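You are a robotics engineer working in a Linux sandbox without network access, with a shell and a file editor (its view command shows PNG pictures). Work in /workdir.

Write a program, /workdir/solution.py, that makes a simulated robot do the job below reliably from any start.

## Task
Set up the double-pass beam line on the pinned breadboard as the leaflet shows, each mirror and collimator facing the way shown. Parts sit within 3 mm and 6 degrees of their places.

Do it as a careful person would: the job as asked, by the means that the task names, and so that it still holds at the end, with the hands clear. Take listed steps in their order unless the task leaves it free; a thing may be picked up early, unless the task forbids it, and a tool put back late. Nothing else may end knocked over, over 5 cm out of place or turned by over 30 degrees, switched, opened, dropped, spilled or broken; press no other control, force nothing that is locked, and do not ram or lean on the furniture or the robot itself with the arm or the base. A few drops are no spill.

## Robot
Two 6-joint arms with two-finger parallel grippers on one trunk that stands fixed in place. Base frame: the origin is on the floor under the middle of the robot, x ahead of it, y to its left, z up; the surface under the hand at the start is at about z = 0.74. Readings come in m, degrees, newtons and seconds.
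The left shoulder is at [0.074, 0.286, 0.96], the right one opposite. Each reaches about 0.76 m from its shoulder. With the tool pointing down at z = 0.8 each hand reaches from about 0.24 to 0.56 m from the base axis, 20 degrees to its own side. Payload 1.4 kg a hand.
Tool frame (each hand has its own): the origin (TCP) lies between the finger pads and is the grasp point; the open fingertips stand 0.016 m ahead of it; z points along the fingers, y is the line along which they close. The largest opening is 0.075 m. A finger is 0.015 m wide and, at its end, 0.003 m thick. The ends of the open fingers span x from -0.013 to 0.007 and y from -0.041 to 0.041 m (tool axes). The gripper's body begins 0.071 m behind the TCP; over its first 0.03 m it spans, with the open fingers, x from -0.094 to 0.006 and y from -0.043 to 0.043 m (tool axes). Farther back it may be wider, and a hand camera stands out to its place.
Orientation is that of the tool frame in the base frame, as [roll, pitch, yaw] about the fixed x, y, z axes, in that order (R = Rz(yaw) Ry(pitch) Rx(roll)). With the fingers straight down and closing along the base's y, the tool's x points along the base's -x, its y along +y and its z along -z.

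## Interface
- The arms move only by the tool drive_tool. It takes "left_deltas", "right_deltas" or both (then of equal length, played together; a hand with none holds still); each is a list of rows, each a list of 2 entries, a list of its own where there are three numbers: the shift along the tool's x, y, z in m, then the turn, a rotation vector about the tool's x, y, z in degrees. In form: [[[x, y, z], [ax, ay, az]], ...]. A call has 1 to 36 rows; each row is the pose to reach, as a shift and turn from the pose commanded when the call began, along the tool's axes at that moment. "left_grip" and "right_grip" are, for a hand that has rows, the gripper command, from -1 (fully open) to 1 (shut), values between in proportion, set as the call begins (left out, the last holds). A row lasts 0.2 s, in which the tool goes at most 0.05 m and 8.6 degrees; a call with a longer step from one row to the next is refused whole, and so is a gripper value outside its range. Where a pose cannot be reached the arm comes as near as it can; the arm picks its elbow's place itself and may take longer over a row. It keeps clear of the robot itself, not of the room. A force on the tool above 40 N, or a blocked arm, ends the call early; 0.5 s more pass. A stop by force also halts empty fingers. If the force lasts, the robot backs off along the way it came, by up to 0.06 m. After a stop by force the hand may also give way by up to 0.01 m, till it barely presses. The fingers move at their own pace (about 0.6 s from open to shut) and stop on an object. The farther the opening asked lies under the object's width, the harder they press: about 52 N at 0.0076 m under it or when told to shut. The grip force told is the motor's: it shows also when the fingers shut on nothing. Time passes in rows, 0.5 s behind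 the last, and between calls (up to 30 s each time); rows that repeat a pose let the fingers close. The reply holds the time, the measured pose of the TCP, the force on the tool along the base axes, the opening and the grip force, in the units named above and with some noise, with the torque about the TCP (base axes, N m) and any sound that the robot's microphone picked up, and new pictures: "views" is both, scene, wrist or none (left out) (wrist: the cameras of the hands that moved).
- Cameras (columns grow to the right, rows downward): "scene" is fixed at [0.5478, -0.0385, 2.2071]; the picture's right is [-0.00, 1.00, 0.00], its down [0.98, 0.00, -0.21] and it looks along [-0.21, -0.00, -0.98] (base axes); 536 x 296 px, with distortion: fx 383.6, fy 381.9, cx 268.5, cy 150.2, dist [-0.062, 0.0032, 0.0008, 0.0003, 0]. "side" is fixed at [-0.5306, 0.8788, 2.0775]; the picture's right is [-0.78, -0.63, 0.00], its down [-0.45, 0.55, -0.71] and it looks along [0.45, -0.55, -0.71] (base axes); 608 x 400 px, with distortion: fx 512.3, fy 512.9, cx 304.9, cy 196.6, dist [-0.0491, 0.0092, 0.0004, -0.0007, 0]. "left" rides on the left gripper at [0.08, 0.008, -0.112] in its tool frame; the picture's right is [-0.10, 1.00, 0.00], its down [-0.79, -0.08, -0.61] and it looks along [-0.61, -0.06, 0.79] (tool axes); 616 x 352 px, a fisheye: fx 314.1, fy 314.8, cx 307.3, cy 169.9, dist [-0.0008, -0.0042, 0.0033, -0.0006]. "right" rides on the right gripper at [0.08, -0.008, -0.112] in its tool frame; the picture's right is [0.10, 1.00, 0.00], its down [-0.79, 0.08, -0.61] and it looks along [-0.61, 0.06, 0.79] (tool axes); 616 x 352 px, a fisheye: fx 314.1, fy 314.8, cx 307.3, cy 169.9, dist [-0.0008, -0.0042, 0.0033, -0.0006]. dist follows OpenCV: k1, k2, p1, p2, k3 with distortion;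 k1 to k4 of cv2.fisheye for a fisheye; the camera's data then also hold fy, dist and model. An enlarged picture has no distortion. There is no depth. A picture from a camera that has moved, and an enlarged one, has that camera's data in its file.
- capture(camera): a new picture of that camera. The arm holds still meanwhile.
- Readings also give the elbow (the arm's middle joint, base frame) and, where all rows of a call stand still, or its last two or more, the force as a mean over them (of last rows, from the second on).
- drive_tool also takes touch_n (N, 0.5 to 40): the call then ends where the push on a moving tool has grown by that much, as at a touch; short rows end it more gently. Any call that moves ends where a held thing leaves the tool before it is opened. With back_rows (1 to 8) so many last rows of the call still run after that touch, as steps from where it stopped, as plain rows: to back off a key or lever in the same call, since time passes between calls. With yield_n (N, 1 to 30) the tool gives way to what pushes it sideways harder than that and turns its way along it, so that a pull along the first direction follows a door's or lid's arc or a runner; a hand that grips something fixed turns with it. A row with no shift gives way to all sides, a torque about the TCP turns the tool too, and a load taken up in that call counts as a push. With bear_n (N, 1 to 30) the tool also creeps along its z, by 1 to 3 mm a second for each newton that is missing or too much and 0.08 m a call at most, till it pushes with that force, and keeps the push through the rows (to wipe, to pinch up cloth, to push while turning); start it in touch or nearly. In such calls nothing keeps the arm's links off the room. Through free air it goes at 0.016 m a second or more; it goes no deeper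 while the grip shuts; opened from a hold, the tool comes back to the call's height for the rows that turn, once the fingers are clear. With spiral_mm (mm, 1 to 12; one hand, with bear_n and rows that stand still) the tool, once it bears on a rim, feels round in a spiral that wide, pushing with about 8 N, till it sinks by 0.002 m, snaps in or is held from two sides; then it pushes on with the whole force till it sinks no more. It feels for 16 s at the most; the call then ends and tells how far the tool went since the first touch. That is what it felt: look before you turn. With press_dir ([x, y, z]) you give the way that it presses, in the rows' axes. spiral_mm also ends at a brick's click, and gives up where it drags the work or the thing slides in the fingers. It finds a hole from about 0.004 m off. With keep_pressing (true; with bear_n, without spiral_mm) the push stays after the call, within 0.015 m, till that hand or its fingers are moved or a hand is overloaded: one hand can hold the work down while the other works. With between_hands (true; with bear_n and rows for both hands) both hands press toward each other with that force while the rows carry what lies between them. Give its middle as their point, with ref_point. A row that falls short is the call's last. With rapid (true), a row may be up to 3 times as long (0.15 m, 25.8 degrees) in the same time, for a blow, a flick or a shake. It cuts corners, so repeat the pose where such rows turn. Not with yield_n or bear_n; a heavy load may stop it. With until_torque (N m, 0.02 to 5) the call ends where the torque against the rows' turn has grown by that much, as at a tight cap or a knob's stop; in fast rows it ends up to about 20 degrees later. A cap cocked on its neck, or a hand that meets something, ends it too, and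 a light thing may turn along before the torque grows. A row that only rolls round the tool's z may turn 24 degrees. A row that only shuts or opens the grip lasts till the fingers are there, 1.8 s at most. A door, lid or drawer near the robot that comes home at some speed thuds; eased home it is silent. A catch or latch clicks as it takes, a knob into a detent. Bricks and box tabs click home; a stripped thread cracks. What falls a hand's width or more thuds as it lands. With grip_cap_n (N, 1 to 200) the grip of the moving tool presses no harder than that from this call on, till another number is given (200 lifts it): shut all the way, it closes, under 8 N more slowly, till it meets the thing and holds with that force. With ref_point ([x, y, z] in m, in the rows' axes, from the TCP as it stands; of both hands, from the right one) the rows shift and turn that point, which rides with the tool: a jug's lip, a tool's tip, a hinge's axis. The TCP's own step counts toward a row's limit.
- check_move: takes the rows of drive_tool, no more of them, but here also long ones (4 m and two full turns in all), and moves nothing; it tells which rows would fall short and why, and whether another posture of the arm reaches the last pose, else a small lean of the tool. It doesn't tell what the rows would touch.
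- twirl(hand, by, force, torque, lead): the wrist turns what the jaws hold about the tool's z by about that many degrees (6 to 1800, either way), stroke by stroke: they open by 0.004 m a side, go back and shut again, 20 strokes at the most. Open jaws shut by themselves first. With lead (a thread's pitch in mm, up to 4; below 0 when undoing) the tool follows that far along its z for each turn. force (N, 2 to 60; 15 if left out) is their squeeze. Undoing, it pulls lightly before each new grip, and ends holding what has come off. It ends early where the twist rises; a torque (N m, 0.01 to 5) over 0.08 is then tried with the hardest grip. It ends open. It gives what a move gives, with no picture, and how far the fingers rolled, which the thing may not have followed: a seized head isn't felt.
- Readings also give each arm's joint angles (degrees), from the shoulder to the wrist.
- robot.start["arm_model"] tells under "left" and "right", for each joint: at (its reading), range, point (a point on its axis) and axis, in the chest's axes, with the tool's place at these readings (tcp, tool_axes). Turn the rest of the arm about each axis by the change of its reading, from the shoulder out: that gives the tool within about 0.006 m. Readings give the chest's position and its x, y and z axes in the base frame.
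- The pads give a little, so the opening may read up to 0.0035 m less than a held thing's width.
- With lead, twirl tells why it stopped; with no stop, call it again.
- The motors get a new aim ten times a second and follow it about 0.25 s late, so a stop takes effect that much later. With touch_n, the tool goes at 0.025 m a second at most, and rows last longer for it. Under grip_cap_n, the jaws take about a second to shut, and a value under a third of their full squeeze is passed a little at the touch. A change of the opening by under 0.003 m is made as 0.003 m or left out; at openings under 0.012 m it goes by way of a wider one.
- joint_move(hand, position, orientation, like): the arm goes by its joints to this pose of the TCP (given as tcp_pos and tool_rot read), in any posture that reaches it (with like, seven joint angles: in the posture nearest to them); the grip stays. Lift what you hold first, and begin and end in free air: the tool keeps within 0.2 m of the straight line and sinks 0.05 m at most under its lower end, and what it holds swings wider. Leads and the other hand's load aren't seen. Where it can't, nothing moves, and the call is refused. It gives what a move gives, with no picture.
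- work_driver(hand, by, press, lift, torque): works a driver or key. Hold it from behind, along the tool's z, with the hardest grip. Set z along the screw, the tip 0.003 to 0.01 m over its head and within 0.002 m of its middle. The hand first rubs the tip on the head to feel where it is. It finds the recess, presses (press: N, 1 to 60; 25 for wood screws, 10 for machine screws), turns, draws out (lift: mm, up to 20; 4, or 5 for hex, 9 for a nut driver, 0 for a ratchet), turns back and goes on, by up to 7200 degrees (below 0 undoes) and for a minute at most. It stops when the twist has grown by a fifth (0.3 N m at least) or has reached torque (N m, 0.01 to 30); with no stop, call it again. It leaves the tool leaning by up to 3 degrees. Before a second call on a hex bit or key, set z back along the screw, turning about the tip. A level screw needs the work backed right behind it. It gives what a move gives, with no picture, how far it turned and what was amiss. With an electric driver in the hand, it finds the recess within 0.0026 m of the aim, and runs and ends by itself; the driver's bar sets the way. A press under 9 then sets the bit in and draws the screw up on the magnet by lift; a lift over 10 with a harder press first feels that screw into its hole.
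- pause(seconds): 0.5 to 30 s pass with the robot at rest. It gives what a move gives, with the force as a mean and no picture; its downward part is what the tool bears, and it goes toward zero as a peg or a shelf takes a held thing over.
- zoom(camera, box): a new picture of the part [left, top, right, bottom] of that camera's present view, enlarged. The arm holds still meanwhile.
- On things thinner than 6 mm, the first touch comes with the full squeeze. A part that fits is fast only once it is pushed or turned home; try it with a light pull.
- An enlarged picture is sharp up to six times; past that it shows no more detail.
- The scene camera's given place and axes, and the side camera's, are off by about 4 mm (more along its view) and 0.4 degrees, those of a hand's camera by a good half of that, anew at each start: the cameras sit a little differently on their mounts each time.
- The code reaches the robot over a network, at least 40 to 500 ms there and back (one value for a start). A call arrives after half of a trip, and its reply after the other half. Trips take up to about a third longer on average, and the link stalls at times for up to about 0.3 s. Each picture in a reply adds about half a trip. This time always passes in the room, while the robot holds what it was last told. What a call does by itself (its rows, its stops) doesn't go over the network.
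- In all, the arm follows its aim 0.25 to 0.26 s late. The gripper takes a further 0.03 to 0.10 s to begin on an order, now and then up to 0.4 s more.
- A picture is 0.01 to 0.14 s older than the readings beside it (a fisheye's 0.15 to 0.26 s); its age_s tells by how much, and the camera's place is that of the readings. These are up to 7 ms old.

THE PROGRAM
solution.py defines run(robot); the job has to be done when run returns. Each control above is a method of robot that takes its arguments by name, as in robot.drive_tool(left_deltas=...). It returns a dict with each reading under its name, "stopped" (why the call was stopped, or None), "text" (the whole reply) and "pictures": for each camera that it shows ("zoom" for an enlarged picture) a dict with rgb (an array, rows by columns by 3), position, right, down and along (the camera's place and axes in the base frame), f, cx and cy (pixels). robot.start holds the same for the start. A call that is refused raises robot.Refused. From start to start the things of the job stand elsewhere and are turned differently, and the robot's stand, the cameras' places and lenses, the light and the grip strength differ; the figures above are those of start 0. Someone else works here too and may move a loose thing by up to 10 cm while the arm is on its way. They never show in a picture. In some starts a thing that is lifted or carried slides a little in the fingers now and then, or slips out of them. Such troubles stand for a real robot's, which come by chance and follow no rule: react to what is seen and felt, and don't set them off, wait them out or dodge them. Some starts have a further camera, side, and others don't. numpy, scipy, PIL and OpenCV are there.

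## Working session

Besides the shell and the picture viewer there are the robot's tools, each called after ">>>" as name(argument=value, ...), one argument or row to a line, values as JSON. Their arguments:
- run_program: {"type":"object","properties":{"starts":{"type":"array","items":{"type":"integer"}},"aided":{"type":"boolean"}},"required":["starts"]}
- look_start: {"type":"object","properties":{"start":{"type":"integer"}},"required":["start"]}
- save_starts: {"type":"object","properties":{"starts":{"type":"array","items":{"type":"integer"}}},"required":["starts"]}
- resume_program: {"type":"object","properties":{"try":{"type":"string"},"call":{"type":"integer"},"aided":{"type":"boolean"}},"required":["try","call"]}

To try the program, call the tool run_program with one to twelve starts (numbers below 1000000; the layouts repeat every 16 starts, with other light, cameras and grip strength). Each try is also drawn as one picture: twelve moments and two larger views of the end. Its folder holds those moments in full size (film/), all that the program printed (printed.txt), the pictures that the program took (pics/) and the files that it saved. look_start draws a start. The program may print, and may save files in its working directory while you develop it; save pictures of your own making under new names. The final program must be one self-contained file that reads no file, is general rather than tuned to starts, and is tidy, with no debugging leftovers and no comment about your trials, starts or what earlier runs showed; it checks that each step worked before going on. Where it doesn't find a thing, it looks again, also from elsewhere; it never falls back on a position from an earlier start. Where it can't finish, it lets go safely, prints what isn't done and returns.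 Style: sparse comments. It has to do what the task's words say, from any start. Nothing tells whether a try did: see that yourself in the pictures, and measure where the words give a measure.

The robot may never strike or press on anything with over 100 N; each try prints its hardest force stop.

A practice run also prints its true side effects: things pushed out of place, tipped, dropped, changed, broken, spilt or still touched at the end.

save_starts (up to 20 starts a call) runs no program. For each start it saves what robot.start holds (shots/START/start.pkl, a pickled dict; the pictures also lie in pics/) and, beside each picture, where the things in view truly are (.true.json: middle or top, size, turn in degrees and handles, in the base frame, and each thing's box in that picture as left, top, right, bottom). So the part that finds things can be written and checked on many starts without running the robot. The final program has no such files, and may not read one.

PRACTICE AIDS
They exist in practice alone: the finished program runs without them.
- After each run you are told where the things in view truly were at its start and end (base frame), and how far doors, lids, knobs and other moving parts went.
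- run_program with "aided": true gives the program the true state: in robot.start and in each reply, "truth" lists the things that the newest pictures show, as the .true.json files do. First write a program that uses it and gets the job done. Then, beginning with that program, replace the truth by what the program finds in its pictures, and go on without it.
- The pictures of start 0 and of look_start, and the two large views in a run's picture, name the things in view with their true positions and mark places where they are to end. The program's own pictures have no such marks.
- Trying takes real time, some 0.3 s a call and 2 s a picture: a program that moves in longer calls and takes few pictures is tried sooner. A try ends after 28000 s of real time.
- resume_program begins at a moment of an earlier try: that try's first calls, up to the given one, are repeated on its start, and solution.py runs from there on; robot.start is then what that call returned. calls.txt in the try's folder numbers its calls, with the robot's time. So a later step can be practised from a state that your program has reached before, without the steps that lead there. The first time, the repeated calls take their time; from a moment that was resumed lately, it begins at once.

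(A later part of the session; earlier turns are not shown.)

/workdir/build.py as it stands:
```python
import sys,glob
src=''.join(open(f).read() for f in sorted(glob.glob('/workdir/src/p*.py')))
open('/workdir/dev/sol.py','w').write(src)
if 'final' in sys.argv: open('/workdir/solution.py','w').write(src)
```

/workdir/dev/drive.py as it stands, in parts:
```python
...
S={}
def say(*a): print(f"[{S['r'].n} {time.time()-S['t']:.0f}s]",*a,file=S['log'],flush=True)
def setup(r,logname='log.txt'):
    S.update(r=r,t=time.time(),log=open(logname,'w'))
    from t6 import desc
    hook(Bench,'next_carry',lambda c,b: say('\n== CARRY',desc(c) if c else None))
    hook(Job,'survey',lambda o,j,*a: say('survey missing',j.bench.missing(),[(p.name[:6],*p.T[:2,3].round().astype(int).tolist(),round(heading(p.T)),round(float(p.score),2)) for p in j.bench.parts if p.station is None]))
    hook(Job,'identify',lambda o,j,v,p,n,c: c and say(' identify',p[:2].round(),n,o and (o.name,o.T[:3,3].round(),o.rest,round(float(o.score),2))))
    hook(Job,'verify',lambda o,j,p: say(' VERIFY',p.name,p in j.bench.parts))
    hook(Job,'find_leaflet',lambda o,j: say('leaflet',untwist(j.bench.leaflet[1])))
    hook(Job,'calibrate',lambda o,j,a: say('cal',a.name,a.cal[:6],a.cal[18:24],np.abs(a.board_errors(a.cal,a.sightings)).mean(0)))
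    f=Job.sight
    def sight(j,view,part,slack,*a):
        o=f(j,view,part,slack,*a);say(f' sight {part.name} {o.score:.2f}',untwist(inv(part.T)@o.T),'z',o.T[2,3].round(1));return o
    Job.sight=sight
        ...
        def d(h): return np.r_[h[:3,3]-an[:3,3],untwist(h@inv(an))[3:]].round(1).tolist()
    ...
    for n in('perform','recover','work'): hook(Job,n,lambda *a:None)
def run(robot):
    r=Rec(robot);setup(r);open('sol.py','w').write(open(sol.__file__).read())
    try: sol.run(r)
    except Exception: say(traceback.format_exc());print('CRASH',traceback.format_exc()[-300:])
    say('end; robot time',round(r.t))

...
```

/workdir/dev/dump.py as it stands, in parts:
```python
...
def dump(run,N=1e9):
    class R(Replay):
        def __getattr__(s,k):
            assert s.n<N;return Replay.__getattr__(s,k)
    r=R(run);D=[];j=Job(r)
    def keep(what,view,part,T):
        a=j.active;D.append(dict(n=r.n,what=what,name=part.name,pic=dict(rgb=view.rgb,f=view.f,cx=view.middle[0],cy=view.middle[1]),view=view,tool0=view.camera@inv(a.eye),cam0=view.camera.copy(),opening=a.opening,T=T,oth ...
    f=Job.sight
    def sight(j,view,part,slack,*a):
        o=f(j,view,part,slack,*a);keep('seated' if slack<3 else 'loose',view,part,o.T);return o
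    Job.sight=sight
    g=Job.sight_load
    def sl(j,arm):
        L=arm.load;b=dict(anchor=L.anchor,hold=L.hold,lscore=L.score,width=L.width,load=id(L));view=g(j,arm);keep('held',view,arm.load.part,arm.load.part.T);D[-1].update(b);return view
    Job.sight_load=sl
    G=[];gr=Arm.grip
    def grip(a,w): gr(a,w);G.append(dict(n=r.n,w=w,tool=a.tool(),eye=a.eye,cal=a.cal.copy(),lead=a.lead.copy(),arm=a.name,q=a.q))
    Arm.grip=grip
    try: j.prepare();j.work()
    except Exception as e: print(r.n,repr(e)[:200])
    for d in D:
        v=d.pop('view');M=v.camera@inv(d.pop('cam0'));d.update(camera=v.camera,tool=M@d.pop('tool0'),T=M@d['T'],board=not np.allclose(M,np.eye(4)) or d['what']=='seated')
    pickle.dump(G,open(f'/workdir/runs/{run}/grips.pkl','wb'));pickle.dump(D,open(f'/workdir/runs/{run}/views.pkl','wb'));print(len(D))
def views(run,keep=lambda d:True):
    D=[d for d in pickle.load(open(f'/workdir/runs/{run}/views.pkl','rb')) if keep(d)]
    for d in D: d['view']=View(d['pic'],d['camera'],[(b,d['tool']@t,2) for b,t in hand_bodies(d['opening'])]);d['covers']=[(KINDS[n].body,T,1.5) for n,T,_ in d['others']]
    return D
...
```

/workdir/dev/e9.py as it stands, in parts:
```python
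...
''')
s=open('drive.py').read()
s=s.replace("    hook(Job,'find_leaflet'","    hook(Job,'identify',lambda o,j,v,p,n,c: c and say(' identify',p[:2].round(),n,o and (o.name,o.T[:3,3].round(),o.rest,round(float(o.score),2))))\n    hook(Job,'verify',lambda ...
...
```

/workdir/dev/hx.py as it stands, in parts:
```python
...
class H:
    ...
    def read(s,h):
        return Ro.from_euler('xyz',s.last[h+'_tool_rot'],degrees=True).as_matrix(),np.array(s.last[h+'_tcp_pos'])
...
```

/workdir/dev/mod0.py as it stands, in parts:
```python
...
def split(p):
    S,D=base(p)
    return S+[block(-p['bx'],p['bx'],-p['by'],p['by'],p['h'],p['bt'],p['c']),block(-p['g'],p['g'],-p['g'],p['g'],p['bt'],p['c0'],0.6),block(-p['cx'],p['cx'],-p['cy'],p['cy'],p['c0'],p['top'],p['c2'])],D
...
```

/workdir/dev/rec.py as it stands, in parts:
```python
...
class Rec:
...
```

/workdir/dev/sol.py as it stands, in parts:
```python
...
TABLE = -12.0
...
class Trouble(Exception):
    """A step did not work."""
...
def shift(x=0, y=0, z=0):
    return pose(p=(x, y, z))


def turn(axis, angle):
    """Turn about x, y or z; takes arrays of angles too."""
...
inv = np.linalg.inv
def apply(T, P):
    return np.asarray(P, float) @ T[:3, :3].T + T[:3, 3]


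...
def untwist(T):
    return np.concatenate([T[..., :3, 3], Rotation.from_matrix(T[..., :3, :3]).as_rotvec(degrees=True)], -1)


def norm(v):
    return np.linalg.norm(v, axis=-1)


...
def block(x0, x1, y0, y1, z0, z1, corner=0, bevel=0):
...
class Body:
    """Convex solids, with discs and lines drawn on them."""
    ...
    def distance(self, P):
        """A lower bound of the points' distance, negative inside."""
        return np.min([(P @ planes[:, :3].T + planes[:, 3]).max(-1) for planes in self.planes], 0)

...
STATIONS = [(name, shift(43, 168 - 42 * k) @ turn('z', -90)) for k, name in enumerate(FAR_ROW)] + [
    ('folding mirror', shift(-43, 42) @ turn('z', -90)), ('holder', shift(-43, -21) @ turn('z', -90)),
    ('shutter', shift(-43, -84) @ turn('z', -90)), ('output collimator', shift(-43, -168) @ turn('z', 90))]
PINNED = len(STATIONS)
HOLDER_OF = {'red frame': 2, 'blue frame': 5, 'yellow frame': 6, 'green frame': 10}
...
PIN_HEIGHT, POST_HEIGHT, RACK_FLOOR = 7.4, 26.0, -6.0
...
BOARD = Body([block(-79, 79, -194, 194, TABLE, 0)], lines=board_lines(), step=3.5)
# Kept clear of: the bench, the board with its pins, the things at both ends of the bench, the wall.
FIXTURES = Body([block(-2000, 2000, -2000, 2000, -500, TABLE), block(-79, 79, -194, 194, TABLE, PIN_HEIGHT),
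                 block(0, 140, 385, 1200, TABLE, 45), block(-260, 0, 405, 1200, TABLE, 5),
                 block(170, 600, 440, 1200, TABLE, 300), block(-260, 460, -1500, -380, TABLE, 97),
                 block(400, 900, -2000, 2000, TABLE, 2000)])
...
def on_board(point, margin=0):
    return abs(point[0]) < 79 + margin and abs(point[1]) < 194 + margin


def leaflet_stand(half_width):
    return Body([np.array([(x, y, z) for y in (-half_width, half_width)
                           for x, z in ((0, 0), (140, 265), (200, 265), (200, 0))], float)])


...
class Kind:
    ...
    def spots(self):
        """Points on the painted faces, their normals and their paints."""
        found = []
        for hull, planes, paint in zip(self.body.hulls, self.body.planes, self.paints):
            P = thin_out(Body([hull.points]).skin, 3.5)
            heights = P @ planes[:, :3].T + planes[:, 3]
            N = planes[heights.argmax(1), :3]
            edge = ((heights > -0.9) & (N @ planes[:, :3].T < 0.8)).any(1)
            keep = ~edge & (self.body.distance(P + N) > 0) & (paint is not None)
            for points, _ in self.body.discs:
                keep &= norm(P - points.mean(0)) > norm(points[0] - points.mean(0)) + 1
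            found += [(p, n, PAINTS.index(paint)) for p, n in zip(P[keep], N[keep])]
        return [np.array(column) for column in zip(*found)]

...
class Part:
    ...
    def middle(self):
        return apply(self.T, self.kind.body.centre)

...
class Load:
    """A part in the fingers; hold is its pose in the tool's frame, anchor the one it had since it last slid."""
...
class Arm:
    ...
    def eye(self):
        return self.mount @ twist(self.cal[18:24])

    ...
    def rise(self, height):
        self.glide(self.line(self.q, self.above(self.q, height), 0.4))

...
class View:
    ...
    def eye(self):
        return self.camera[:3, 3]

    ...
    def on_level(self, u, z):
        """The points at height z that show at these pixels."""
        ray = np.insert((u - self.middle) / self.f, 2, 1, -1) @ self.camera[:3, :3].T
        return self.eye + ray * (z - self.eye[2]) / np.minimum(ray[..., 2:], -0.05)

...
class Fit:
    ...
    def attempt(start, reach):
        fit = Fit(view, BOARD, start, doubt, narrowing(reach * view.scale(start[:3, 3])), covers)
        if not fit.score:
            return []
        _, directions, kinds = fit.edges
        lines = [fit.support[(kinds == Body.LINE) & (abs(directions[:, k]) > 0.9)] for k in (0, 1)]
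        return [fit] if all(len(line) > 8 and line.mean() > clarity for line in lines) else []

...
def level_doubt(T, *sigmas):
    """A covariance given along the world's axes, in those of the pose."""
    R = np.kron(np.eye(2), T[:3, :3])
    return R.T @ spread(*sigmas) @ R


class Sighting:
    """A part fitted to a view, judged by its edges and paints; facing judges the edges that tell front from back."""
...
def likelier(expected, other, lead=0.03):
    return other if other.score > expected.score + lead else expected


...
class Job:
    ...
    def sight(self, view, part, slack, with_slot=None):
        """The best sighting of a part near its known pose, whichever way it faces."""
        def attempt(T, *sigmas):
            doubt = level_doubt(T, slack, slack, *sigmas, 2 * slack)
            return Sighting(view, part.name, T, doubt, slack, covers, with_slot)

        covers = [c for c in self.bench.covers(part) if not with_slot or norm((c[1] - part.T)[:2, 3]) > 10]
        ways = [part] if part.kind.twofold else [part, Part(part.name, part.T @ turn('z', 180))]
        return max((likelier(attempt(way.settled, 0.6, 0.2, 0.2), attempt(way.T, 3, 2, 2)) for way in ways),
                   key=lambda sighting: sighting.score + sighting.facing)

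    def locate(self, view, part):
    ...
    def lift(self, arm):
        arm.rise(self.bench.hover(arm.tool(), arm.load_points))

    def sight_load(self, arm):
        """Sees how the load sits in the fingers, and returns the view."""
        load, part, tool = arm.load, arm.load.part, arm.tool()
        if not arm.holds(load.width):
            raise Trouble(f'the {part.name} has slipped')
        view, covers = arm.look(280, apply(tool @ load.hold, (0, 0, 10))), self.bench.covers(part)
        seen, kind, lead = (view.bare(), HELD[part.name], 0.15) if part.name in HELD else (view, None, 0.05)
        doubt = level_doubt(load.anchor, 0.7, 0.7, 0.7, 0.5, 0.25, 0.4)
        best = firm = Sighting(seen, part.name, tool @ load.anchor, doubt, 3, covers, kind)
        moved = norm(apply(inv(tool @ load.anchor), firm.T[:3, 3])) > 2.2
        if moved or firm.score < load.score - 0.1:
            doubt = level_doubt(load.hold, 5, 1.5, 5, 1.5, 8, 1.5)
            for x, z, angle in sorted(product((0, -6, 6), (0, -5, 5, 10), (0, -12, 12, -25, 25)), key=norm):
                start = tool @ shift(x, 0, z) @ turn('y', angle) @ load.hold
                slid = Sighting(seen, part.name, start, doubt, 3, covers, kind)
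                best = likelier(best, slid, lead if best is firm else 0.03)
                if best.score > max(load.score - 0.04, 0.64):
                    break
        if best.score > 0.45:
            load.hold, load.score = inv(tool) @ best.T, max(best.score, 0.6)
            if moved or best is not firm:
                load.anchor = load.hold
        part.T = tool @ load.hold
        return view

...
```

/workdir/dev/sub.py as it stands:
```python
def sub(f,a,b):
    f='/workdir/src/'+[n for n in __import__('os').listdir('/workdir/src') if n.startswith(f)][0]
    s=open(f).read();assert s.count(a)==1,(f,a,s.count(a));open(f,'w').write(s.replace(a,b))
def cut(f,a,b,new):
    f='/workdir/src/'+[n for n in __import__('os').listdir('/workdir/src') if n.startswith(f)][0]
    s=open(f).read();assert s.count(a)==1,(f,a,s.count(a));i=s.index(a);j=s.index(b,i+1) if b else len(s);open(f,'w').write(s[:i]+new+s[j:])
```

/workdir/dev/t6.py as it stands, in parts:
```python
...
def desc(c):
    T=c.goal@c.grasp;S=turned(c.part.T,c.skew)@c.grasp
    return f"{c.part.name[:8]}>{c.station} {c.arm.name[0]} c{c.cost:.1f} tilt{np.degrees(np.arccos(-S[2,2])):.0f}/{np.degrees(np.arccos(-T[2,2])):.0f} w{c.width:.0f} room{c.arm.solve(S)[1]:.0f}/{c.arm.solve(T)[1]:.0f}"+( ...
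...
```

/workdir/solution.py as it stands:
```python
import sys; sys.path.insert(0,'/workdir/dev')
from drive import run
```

```bash
cd /workdir/dev; export OMP_NUM_THREADS=1 OPENBLAS_NUM_THREADS=1; python3 - <<'E'
from dump import *
D=views('026_start76',lambda d:'frame' in d['name'] and d['what']=='loose')
v=D[6]['view'];print(v.on_level(np.array([(85,48),(400,81),(147,349),(354,366.)]),-6).round())
v=D[2]['view'];print(v.on_level(np.array([(853-616,62),(1158-616,96.)]),-6).round())
v=D[4]['view'];print(v.on_level(np.array([(116,848-616),(364,869-616.),(25,10),(95,300)]),-6).round())
E
grep -n "RACK_FLOOR\|on_board\|TABLE" ../src/p[2-7]* | cut -c1-170
```

```text
[[ -75. -338.   -6.]
 [ -76. -240.   -6.]
 [  63. -337.   -6.]
 [  63. -233.   -6.]]
[[ -76. -339.   -6.]
 [ -77. -242.   -6.]]
[[  62. -338.   -6.]
 [  62. -239.   -6.]
 [ -14. -352.   -6.]
 [ 100. -353.   -6.]]
../src/p2_models.py:38:PIN_HEIGHT, POST_HEIGHT, RACK_FLOOR = 7.4, 26.0, -6.0
../src/p2_models.py:51:BOARD = Body([block(-79, 79, -194, 194, TABLE, 0)], lines=board_lines(), step=3.5)
../src/p2_models.py:53:FIXTURES = Body([block(-2000, 2000, -2000, 2000, -500, TABLE), block(-79, 79, -194, 194, TABLE, PIN_HEIGHT),
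../src/p2_models.py:54:                 block(0, 140, 385, 1200, TABLE, 45), block(-260, 0, 405, 1200, TABLE, 5),
../src/p2_models.py:55:                 block(170, 600, 440, 1200, TABLE, 300), block(-260, 460, -1500, -380, TABLE, 97),
../src/p2_models.py:56:                 block(400, 900, -2000, 2000, TABLE, 2000)])
../src/p2_models.py:68:def on_board(point, margin=0):
../src/p2_models.py:254:    (RACK_FLOOR, posts(0, 16)), (8, posts(0, POST_HEIGHT) + [BASE - (0, 0, 8)]))}
../src/p2_models.py:290:        top, slot = (0, 8) if on_board(self.middle) else (TABLE, RACK_FLOOR)
../src/p4b_find.py:63:    behind = view.on_level(grid[::6, ::6], TABLE)
../src/p4b_find.py:90:    slack = (3, 4, 4) if on_board(point, 20) else (1, 0.5, 0.5)
../src/p4b_find.py:111:        P = np.stack([x, y, 0 * x + TABLE / 2], -1)
../src/p4b_find.py:137:            yield self.view.on_level(self.view.pixels(point), TABLE + 15)
../src/p4b_find.py:152:        poses[:, :3, 3] = (best + offsets) * (1, 1, 0) + (0, 0, TABLE)
../src/p5_plan.py:26:        self.leaflet = (leaflet_stand(600), shift(150, 0, TABLE))
../src/p5_plan.py:58:        if part.with_slot and not on_board(part.middle):
../src/p5_plan.py:59:            self.rack[part.name] = shift(*part.T[:2, 3], RACK_FLOOR) @ turn('z', 90)
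../src/p5_plan.py:69:        kind, level = KINDS[name], shift(z=2 if on_board(point, 5) else TABLE)
../src/p5_plan.py:71:            poses = [shift(z=8 if on_board(point) else RACK_FLOOR) @ turn('z', -90)]
../src/p5_plan.py:129:        return np.where((room > 6) & (poses[..., 2, 2] < -0.45) & (lowest > TABLE - 2), cost, np.inf)
../src/p5_plan.py:170:        spots = np.array(list(product(range(-200, 131, 15), range(-310, 341, 15), [TABLE])), float)
../src/p5_plan.py:178:        found = [(shift(x, y, TABLE) @ T, max(65 - gap * 1e3, 0) / 40) for x, y, _, gap in spots for T in ways]
../src/p5_plan.py:257:        astray = [(part, k) for pairs in wanted for part, k in pairs if on_board(part.middle)]
../src/p6_job.py:58:                if names and not on_board(point) and self.identify(self.overhead.look(point, 190), point, names, False):
../src/p6_job.py:62:            self.search([np.r_[point[:2], TABLE + 15] for point in suspected])
../src/p7_work.py:190:        if on_board(goal[:3, 3]):
../src/p7_work.py:321:                arm.rise((0 if on_board(lowest) else TABLE) - lowest[2])
```

```bash
cd /workdir/dev; cat > /tmp/e1.py <<'E'
from sub import *
sub('p2','''# Kept clear of: the bench, the board with its pins, the things at both ends of the bench, the wall.
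FIXTURES = Body([block(-2000, 2000, -2000, 2000, -500, TABLE), block(-79, 79, -194, 194, TABLE, PIN_HEIGHT),
                 block(0, 140, 385, 1200, TABLE, 45), block(-260, 0, 405, 1200, TABLE, 5),
''','''RACK = Body([block(-76, 63, -338, -240, TABLE, RACK_FLOOR)])
# Kept clear of: the bench, the board with its pins, the rack, the things at both ends of the bench, the wall.
FIXTURES = Body([block(-2000, 2000, -2000, 2000, -500, TABLE), block(-79, 79, -194, 194, TABLE, PIN_HEIGHT),
                 RACK.corners, block(0, 140, 385, 1200, TABLE, 45), block(-260, 0, 405, 1200, TABLE, 5),
''')
sub('p2','''def leaflet_stand(''','''def ground(point):
    """The height of the top that lies under a point."""
    return 0 if on_board(point) else RACK_FLOOR if RACK.distance(np.r_[point[:2], TABLE + 1]) < 0 else TABLE


def leaflet_stand(''')
sub('p2','top, slot = (0, 8) if on_board(self.middle) else (TABLE, RACK_FLOOR)','top, slot = ground(self.middle), 8 if on_board(self.middle) else RACK_FLOOR')
sub('p5','shift(z=2 if on_board(point, 5) else TABLE)','shift(z=2 if on_board(point, 5) else ground(point))')
sub('p7','arm.rise((0 if on_board(lowest) else TABLE) - lowest[2])','arm.rise(ground(lowest) - lowest[2])')
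sub('p4b','''    slack = (3, 4, 4) if on_board(point, 20) else (1, 0.5, 0.5)
    sightings = [Sighting(view, name, T, level_doubt(T, 3, 3, *slack, 8), 2.5, covers)
                 for merit, name, T in found[:6] if merit > 0.65 * found[0][0] > 0]
''','''    sightings = []
    for merit, name, T in found[:6]:
        slack = (3, 4, 4) if on_board(point, 20) or T[2, 2] < 0.9 else (1, 0.5, 0.5)
        if merit > 0.65 * found[0][0] > 0:
            sightings.append(Sighting(view, name, T, level_doubt(T, 3, 3, *slack, 8), 2.5, covers))
''')
sub('p7','''        return max((likelier(attempt(way.settled, 0.6, 0.2, 0.2), attempt(way.T, 3, 2, 2)) for way in ways),
                   key=lambda sighting: sighting.score + sighting.facing)
''','''        found = []
        for way in ways:
            level = likelier(attempt(way.settled, 0.6, 0.2, 0.2), attempt(way.settled, 3, 0.3, 0.3))
            found.append(likelier(level, attempt(way.T, 3, 2, 2)))
        return max(found, key=lambda sighting: sighting.score + sighting.facing)
''')
cut('p7','''        moved = norm(apply(inv(tool @ load.anchor)''','''        if best.score > 0.45:''','''        moved = norm(apply(inv(tool @ load.anchor), firm.T[:3, 3])) > 2.2
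        poor = firm.score < (0.5 if kind else load.score - 0.1)
        if (moved or poor) and not (kind and firm.T[2, 3] < POST_HEIGHT + 6):
            doubt = level_doubt(load.hold, 5, 1.5, 5, 1.5, 8, 1.5)
            for x, z, angle in sorted(product((0, -6, 6), (0, -5, 5, 10), (0, -10, 10)), key=norm):
                start = tool @ shift(x, 0, z) @ turn('y', angle) @ load.hold
                slid = Sighting(seen, part.name, start, doubt, 3, covers, kind)
                slide = untwist(inv(tool) @ slid.T @ inv(load.anchor))
                if norm(slide[:3]) < 13 and norm(slide[3:]) < 16:
                    best = likelier(best, slid, lead if best is firm else 0.03)
                if best.score > max(load.score - 0.04, 0.64):
                    break
''')
E
python3 - <<'E'
import sys;sys.path.insert(0,'/workdir/dev');exec(open('/tmp/e1.py').read())
E
cd ..; python3 build.py; cd dev; cat > t52.py <<'E'
"""replays the held views through the present sight_load"""
from dump import *
class A: pass
for s in sys.argv[1:]:
    D=views(f'026_start{s}',lambda d:d['what']=='held');last=None;rows=[]
    for d in D:
        if (d['load'],d['name'])!=last:
            last=(d['load'],d['name']);p=Part(d['name'],d['T']);L=Load(p,np.eye(4),np.eye(4),d['width']);L.hold=L.anchor=a0=d['anchor'];k=0
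        k+=1
        if k>6: continue
        a=A();a.load=L;a.tool=lambda:d['tool'];a.holds=lambda w:True;a.look=lambda *x:d['view']
        j=A();j.bench=A();j.bench.covers=lambda p:d['covers'];an=L.anchor;h=L.hold;t=time.time()
        Job.sight_load(j,a)
        x=untwist(L.hold@inv(an))
        if L.hold is h or norm(x[:3])>2.5 or norm(x[3:])>2.5: print(s,d['n'],k,d['name'],f'{L.score:.2f}','UNSEEN' if L.hold is h else x.round(1),'z',p.T[2,3].round(),'old',untwist(inv(d['tool'])@d['T']@inv(an)).round(1),round(time.time()-t),flush=True)
E
export OMP_NUM_THREADS=1 OPENBLAS_NUM_THREADS=1; (timeout 570 python3 t52.py 76 77 78 79 80 81 > /tmp/a.txt & timeout 570 python3 t52.py 82 85 86 88 90 91 > /tmp/b.txt; wait); cat /tmp/a.txt /tmp/b.txt | grep . | cut -c1-260
```

```text
77 407 2 end mirror 0.69 [ 1.3  0.1  9.6 -0.2  2.8  0.1] z 64.0 old [ 1.3  0.1  9.5 -0.2  2.8  0.1] 0
77 854 1 yellow frame 0.60 [ 3.2 -0.4  4.6 -0.4  6.6  1. ] z 72.0 old [ 3.2 -0.4  4.6 -0.4  6.6  1. ] 0
78 403 2 splitter 0.72 [-0.2 -0.4  3.6  0.3  2.7  0.3] z 12.0 old [-0.2 -0.4  3.6  0.3  2.7  0.3] 0
78 448 2 end mirror 0.60 UNSEEN z 71.0 old [ -2.3  -0.2  -3.1  31.7   0.5 176.9] 1
78 451 3 end mirror 0.60 UNSEEN z 9.0 old [  -2.3   -0.    -3.   -31.8    0.4 -177. ] 1
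78 455 4 end mirror 0.60 UNSEEN z 10.0 old [  -2.2   -0.    -2.9  -31.6    0.3 -177.1] 1
78 459 5 end mirror 0.60 UNSEEN z -4.0 old [  -2.3   -0.1   -3.4  -31.9   -0.2 -177.1] 1
78 824 1 modulator 0.74 [-3.2 -0.3  2.2 -0.8 -0.5 -0.1] z 65.0 old [-3.2 -0.3  2.2 -0.8 -0.5 -0.1] 0
78 841 2 modulator 0.74 UNSEEN z 83.0 old [-11.8 -10.1  -0.6 -24.6  40.4  88.6] 1
78 844 3 modulator 0.74 UNSEEN z 25.0 old [-11.6 -10.2  -1.  -24.7  40.4  88.7] 1
78 848 4 modulator 0.74 UNSEEN z 20.0 old [-11.6 -10.2  -1.  -24.6  40.4  88.7] 1
78 852 5 modulator 0.74 UNSEEN z 7.0 old [-11.4 -10.2  -1.2 -24.6  40.4  88.7] 1
79 192 5 holder 0.81 [ 2.7  0.8  1.7 -0.2  1.  -0. ] z 73.0 old [ 2.8  0.8  1.6 -0.   0.8  0. ] 0
79 263 5 iris 0.71 [ 1.1 -0.6 -2.6 -0.8  0.1  0. ] z -0.0 old [ 1.1 -0.6 -2.6 -0.8  0.   0. ] 0
79 377 2 input collimator 0.69 UNSEEN z 84.0 old [-19.9   0.6   0.2   0.1 -45.    0.2] 1
79 380 3 input collimator 0.69 UNSEEN z 25.0 old [-19.6   0.8  -0.7   0.2 -44.9   0.3] 1
79 383 4 input collimator 0.69 UNSEEN z 26.0 old [-19.6   0.8  -0.7   0.2 -44.9   0.3] 1
79 387 5 input collimator 0.69 UNSEEN z 12.0 old [-21.3   0.6   0.6   0.1 -40.    0.5] 1
79 412 4 shutter 0.80 [-1.2 -0.3 -0.4 -0.4  3.6 -0.2] z 0.0 old [ 3.9 -0.5 -1.9 -0.6 -4.9 -0.1] 1
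79 428 1 output collimator 0.79 [ 0.6 -0.1 -0.8  0.1  3.4 -0.4] z 73.0 old [ 0.1 -0.2 -0.1 -0.2  3.8 -0.3] 0
80 307 1 holder 0.62 [ 5.2 -0.5  6.4 -0.2  0.2  0.2] z 70.0 old [ 5.2 -0.5  6.4 -0.2  0.2  0.2] 1
80 343 1 iris 0.82 [-3.3  0.4 -2.6 -0.2 -0.2 -0.2] z 80.0 old [-3.3  0.3 -2.6 -0.3 -0.1 -0.1] 0
80 361 2 iris 0.64 [-1.7 -0.6  4.8  0.7 -8.7  0.5] z 76.0 old [ -25.6   -0.2   15.6  -82.1   -0.3 -159.8] 1
80 405 2 modulator 0.68 [-12.   -0.3   0.3   0.4  12.6  -0.2] z 79.0 old [-12.7  -0.3   0.7   0.5  14.4  -0.1] 1
82 356 2 input collimator 0.60 UNSEEN z 77.0 old [-10.8   5.    8.2  51.7 -16.4  73.9] 1
82 359 3 input collimator 0.60 UNSEEN z 20.0 old [-10.9   4.9   8.4  51.8 -16.2  74.2] 1
82 362 4 input collimator 0.60 UNSEEN z 20.0 old [-10.8   5.    8.4  51.9 -16.4  74.1] 1
82 366 5 input collimator 0.60 UNSEEN z 4.0 old [-10.8   5.    8.2  51.8 -16.2  74. ] 1
82 618 5 red frame 0.72 UNSEEN z 8.0 old [-5.6 -0.2  7.7 -0.1 -2.6 -0.1] 0
85 320 1 input collimator 0.79 [-4.1  0.2 -2.8  0.9 -0.5 -0.4] z 80.0 old [-4.1  0.2 -2.8  1.  -0.5 -0.4] 0
85 337 2 input collimator 0.79 UNSEEN z 77.0 old [ -9.6  -5.9   8.8 -42.5  -2.9 -79.5] 1
85 340 3 input collimator 0.79 UNSEEN z 20.0 old [ -9.5  -6.    8.8 -42.7  -3.2 -79.2] 1
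85 342 4 input collimator 0.79 UNSEEN z 19.0 old [ -9.5  -6.    8.8 -42.7  -3.2 -79.2] 1
85 346 5 input collimator 0.79 UNSEEN z 4.0 old [ -9.1  -5.9   8.7 -42.7  -3.2 -79.3] 1
85 382 1 holder 0.64 [ 4.5  0.8 -7.1 -0.3 13.2  0.4] z 77.0 old [ 3.3  0.7 -5.7 -0.5 20.2  0.8] 0
85 830 1 holder 0.69 [-1.8  0.   5.  -0.  -1.4 -0.1] z 67.0 old [-1.9 -0.   5.1 -0.  -1.4 -0.2] 0
86 234 2 input collimator 0.69 [-1.5 -0.3 -0.4 -0.1  6.7  1. ] z 18.0 old [-0.3 -0.1  0.1  0.   0.   0.1] 0
88 670 1 red frame 0.65 [ 3.   0.4  4.7  0.1  6.4 -0.4] z 68.0 old [ 3.   0.4  4.7  0.1  6.4 -0.4] 0
88 775 4 green frame 0.65 UNSEEN z 9.0 old [-1.3 -0.8  1.4 -0.8 -2.4  0.3] 0
90 298 1 splitter 0.79 [ 0.1 -0.   4.6 -0.4  4.9 -0.5] z 72.0 old [ 0.1  0.   4.5 -0.3  4.9 -0.5] 0
91 346 2 end mirror 0.61 UNSEEN z 76.0 old [ -7.   -0.9   4.4  68.4   0.7 166.5] 1
91 349 3 end mirror 0.61 UNSEEN z 21.0 old [ -7.4  -0.9   4.9  68.6   0.9 166.3] 1
91 351 4 end mirror 0.61 UNSEEN z 20.0 old [ -7.2  -0.7   5.4  68.5   0.6 166.3] 1
91 355 5 end mirror 0.61 UNSEEN z 4.0 old [ -7.   -0.8   5.3  68.3   0.6 166.4] 1
91 491 2 red frame 0.64 [ 3.  -1.5 -4.1 -0.7 -1.6 -0. ] z 46.0 old [ 3.  -1.5 -4.1 -0.7 -1.6 -0. ] 0
91 508 5 red frame 0.68 [-2.1  0.3  2.8 -0.4  2.  -0.4] z 39.0 old [-2.   0.3  2.8 -0.4  1.9 -0.2] 0
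```

```bash
cd /workdir/dev; sed -i 's/load=id(L))/load=L.__dict__.setdefault("uid",len(D)))/' dump.py; python3 - <<'E'
s=open('drive.py').read()
s=s.replace('''def run(robot):
    r=Rec(robot);setup(r);''','''def droppy(r,parts=4,frames=2):
    """practice only: lets chosen parts fall on their first lift"""
    rng=np.random.default_rng(int(r.start['pictures']['scene']['rgb'].sum()))
    names=sorted(set(n for n,_ in STATIONS[:PINNED]))+['holder']*2
    todo=list(rng.choice(names,parts,replace=False))+list(rng.choice(list(HOLDER_OF),frames,replace=False))
    f=Job.pick
    def pick(j,c):
        if c.part.name not in todo or c.part.rest: return f(j,c)
        j.lift=lambda arm: None if arm.load else Job.lift(j,arm)
        try: ok=f(j,c)
        finally: del j.lift
        if not ok: return ok
        todo.remove(c.part.name);h=rng.uniform(25,75);c.arm.rise(h);c.arm.grip(c.width+10);c.arm.grip(0);say(f' DROPPED {c.part.name} from {h:.0f} at',c.part.middle[:2].round())
        raise Trouble('dropped')
    Job.pick=pick
def run(robot):
    r=Rec(robot)
    if os.path.exists('/workdir/dev/DROPS') and r.truth: open('drops.txt','w').write(open('/workdir/dev/DROPS').read());droppy(r,*map(int,open('/workdir/dev/DROPS').read().split()))
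    setup(r);''')
s=s.replace('''say('\\n== CARRY',desc(c) if c else None)''','''say('\\n== CARRY',(desc(c),'rest',c.part.rest,Part(c.part.name,c.goal).rest,c.part.middle[:2].round().tolist()) if c else None)''')
open('drive.py','w').write(s)
s=open('dump.py').read()
s=s.replace("    f=Job.sight\n","    if os.path.exists(f'/workdir/runs/{run}/drops.txt'): S.update(r=r,t=0,log=open(os.devnull,'w'));droppy(r,*map(int,open(f'/workdir/runs/{run}/drops.txt').read().split()))\n    f=Job.sight\n")
open('dump.py','w').write(s)
E
echo "4 2" > DROPS; export OMP_NUM_THREADS=1 OPENBLAS_NUM_THREADS=1; (python3 t6.py 0 1 2 3 4 5 6 7 > /tmp/a.txt & python3 t6.py 8 9 10 11 12 13 14 15 > /tmp/b.txt; wait); cat /tmp/a.txt /tmp/b.txt | cut -c1-250; cat ../solution.py
```

```text
0 [458. -60.] 20 carries 23 s iris>None l c2.8 tilt45/45 w7 room12/66; modulato>None r c1.5 tilt0/0 w24 room44/33; end mirr>None l c2.0 tilt10/10 w28 room78/47 LEFT []
1 [508.  40.] 19 carries 15 s input co>None r c2.1 tilt35/35 w30 room23/26; end mirr>None l c2.0 tilt10/10 w28 room47/60 LEFT []
2 [558. -10.] 20 carries 9 s input co>None l c2.3 tilt40/40 w30 room14/49; modulato>None r c2.9 tilt30/30 w30 room62/31; end mirr>None l c3.6 tilt10/10 w28 room83/32 LEFT []
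3 [ 458. -110.] 17 carries 9 s  LEFT []
4 [508. -60.] 17 carries 10 s  LEFT []
5 [558. -60.] 22 carries 19 s holder>None l c3.8 tilt55/55 w14 room23/37 skew30; input co>None l c2.3 tilt35/35 w30 room30/62; splitter>None r c3.1 tilt5/5 w24 room64/54; iris>None l c1.8 tilt15/15 w7 room33/83; end mirr>None l c3.5 tilt10/10 w28 roo
6 [608. -60.] 20 carries 8 s isolator>None l c4.9 tilt55/55 w28 room15/39 skew-15; end mirr>None l c5.2 tilt10/10 w28 room68/31; shutter>None l c1.3 tilt15/15 w14 room34/80; red fram>13 r c4.4 tilt50/50 w6 room95/11 LEFT []
7 [ 458. -110.] 17 carries 13 s  LEFT []
8 [558.  40.] 21 carries 25 s output c>None r c3.4 tilt55/55 w30 room15/37; input co>None l c1.2 tilt10/10 w14 room67/33; end mirr>None l c4.1 tilt10/10 w28 room53/89; red fram>None r c1.7 tilt25/25 w6 room73/31 LEFT []
9 [558. -60.] 21 carries 10 s input co>None l c5.2 tilt60/60 w30 room18/30; modulato>None r c3.0 tilt35/35 w30 room13/43; holder>None l c2.0 tilt10/10 w14 room71/55; end mirr>None l c3.6 tilt10/10 w28 room68/40 LEFT []
10 [408.  40.] 19 carries 28 s isolator>None r c2.5 tilt20/20 w28 room59/57; end mirr>None l c2.1 tilt5/5 w28 room35/66 LEFT []
11 [508.  90.] 19 carries 10 s end mirr>None l c2.7 tilt10/10 w28 room90/61; red fram>None r c1.4 tilt25/25 w6 room99/33 LEFT []
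12 [458. -60.] 17 carries 14 s  LEFT []
13 [ 508. -110.] 18 carries 19 s end mirr>None l c1.9 tilt10/10 w28 room74/75 LEFT []
14 [ 458. -110.] 18 carries 17 s end mirr>None l c1.9 tilt10/10 w28 room87/58 LEFT []
15 [508. -10.] 18 carries 8 s input co>None l c2.8 tilt45/45 w14 room13/40 skew-15 LEFT []
import sys; sys.path.insert(0,'/workdir/dev')
from drive import run
```

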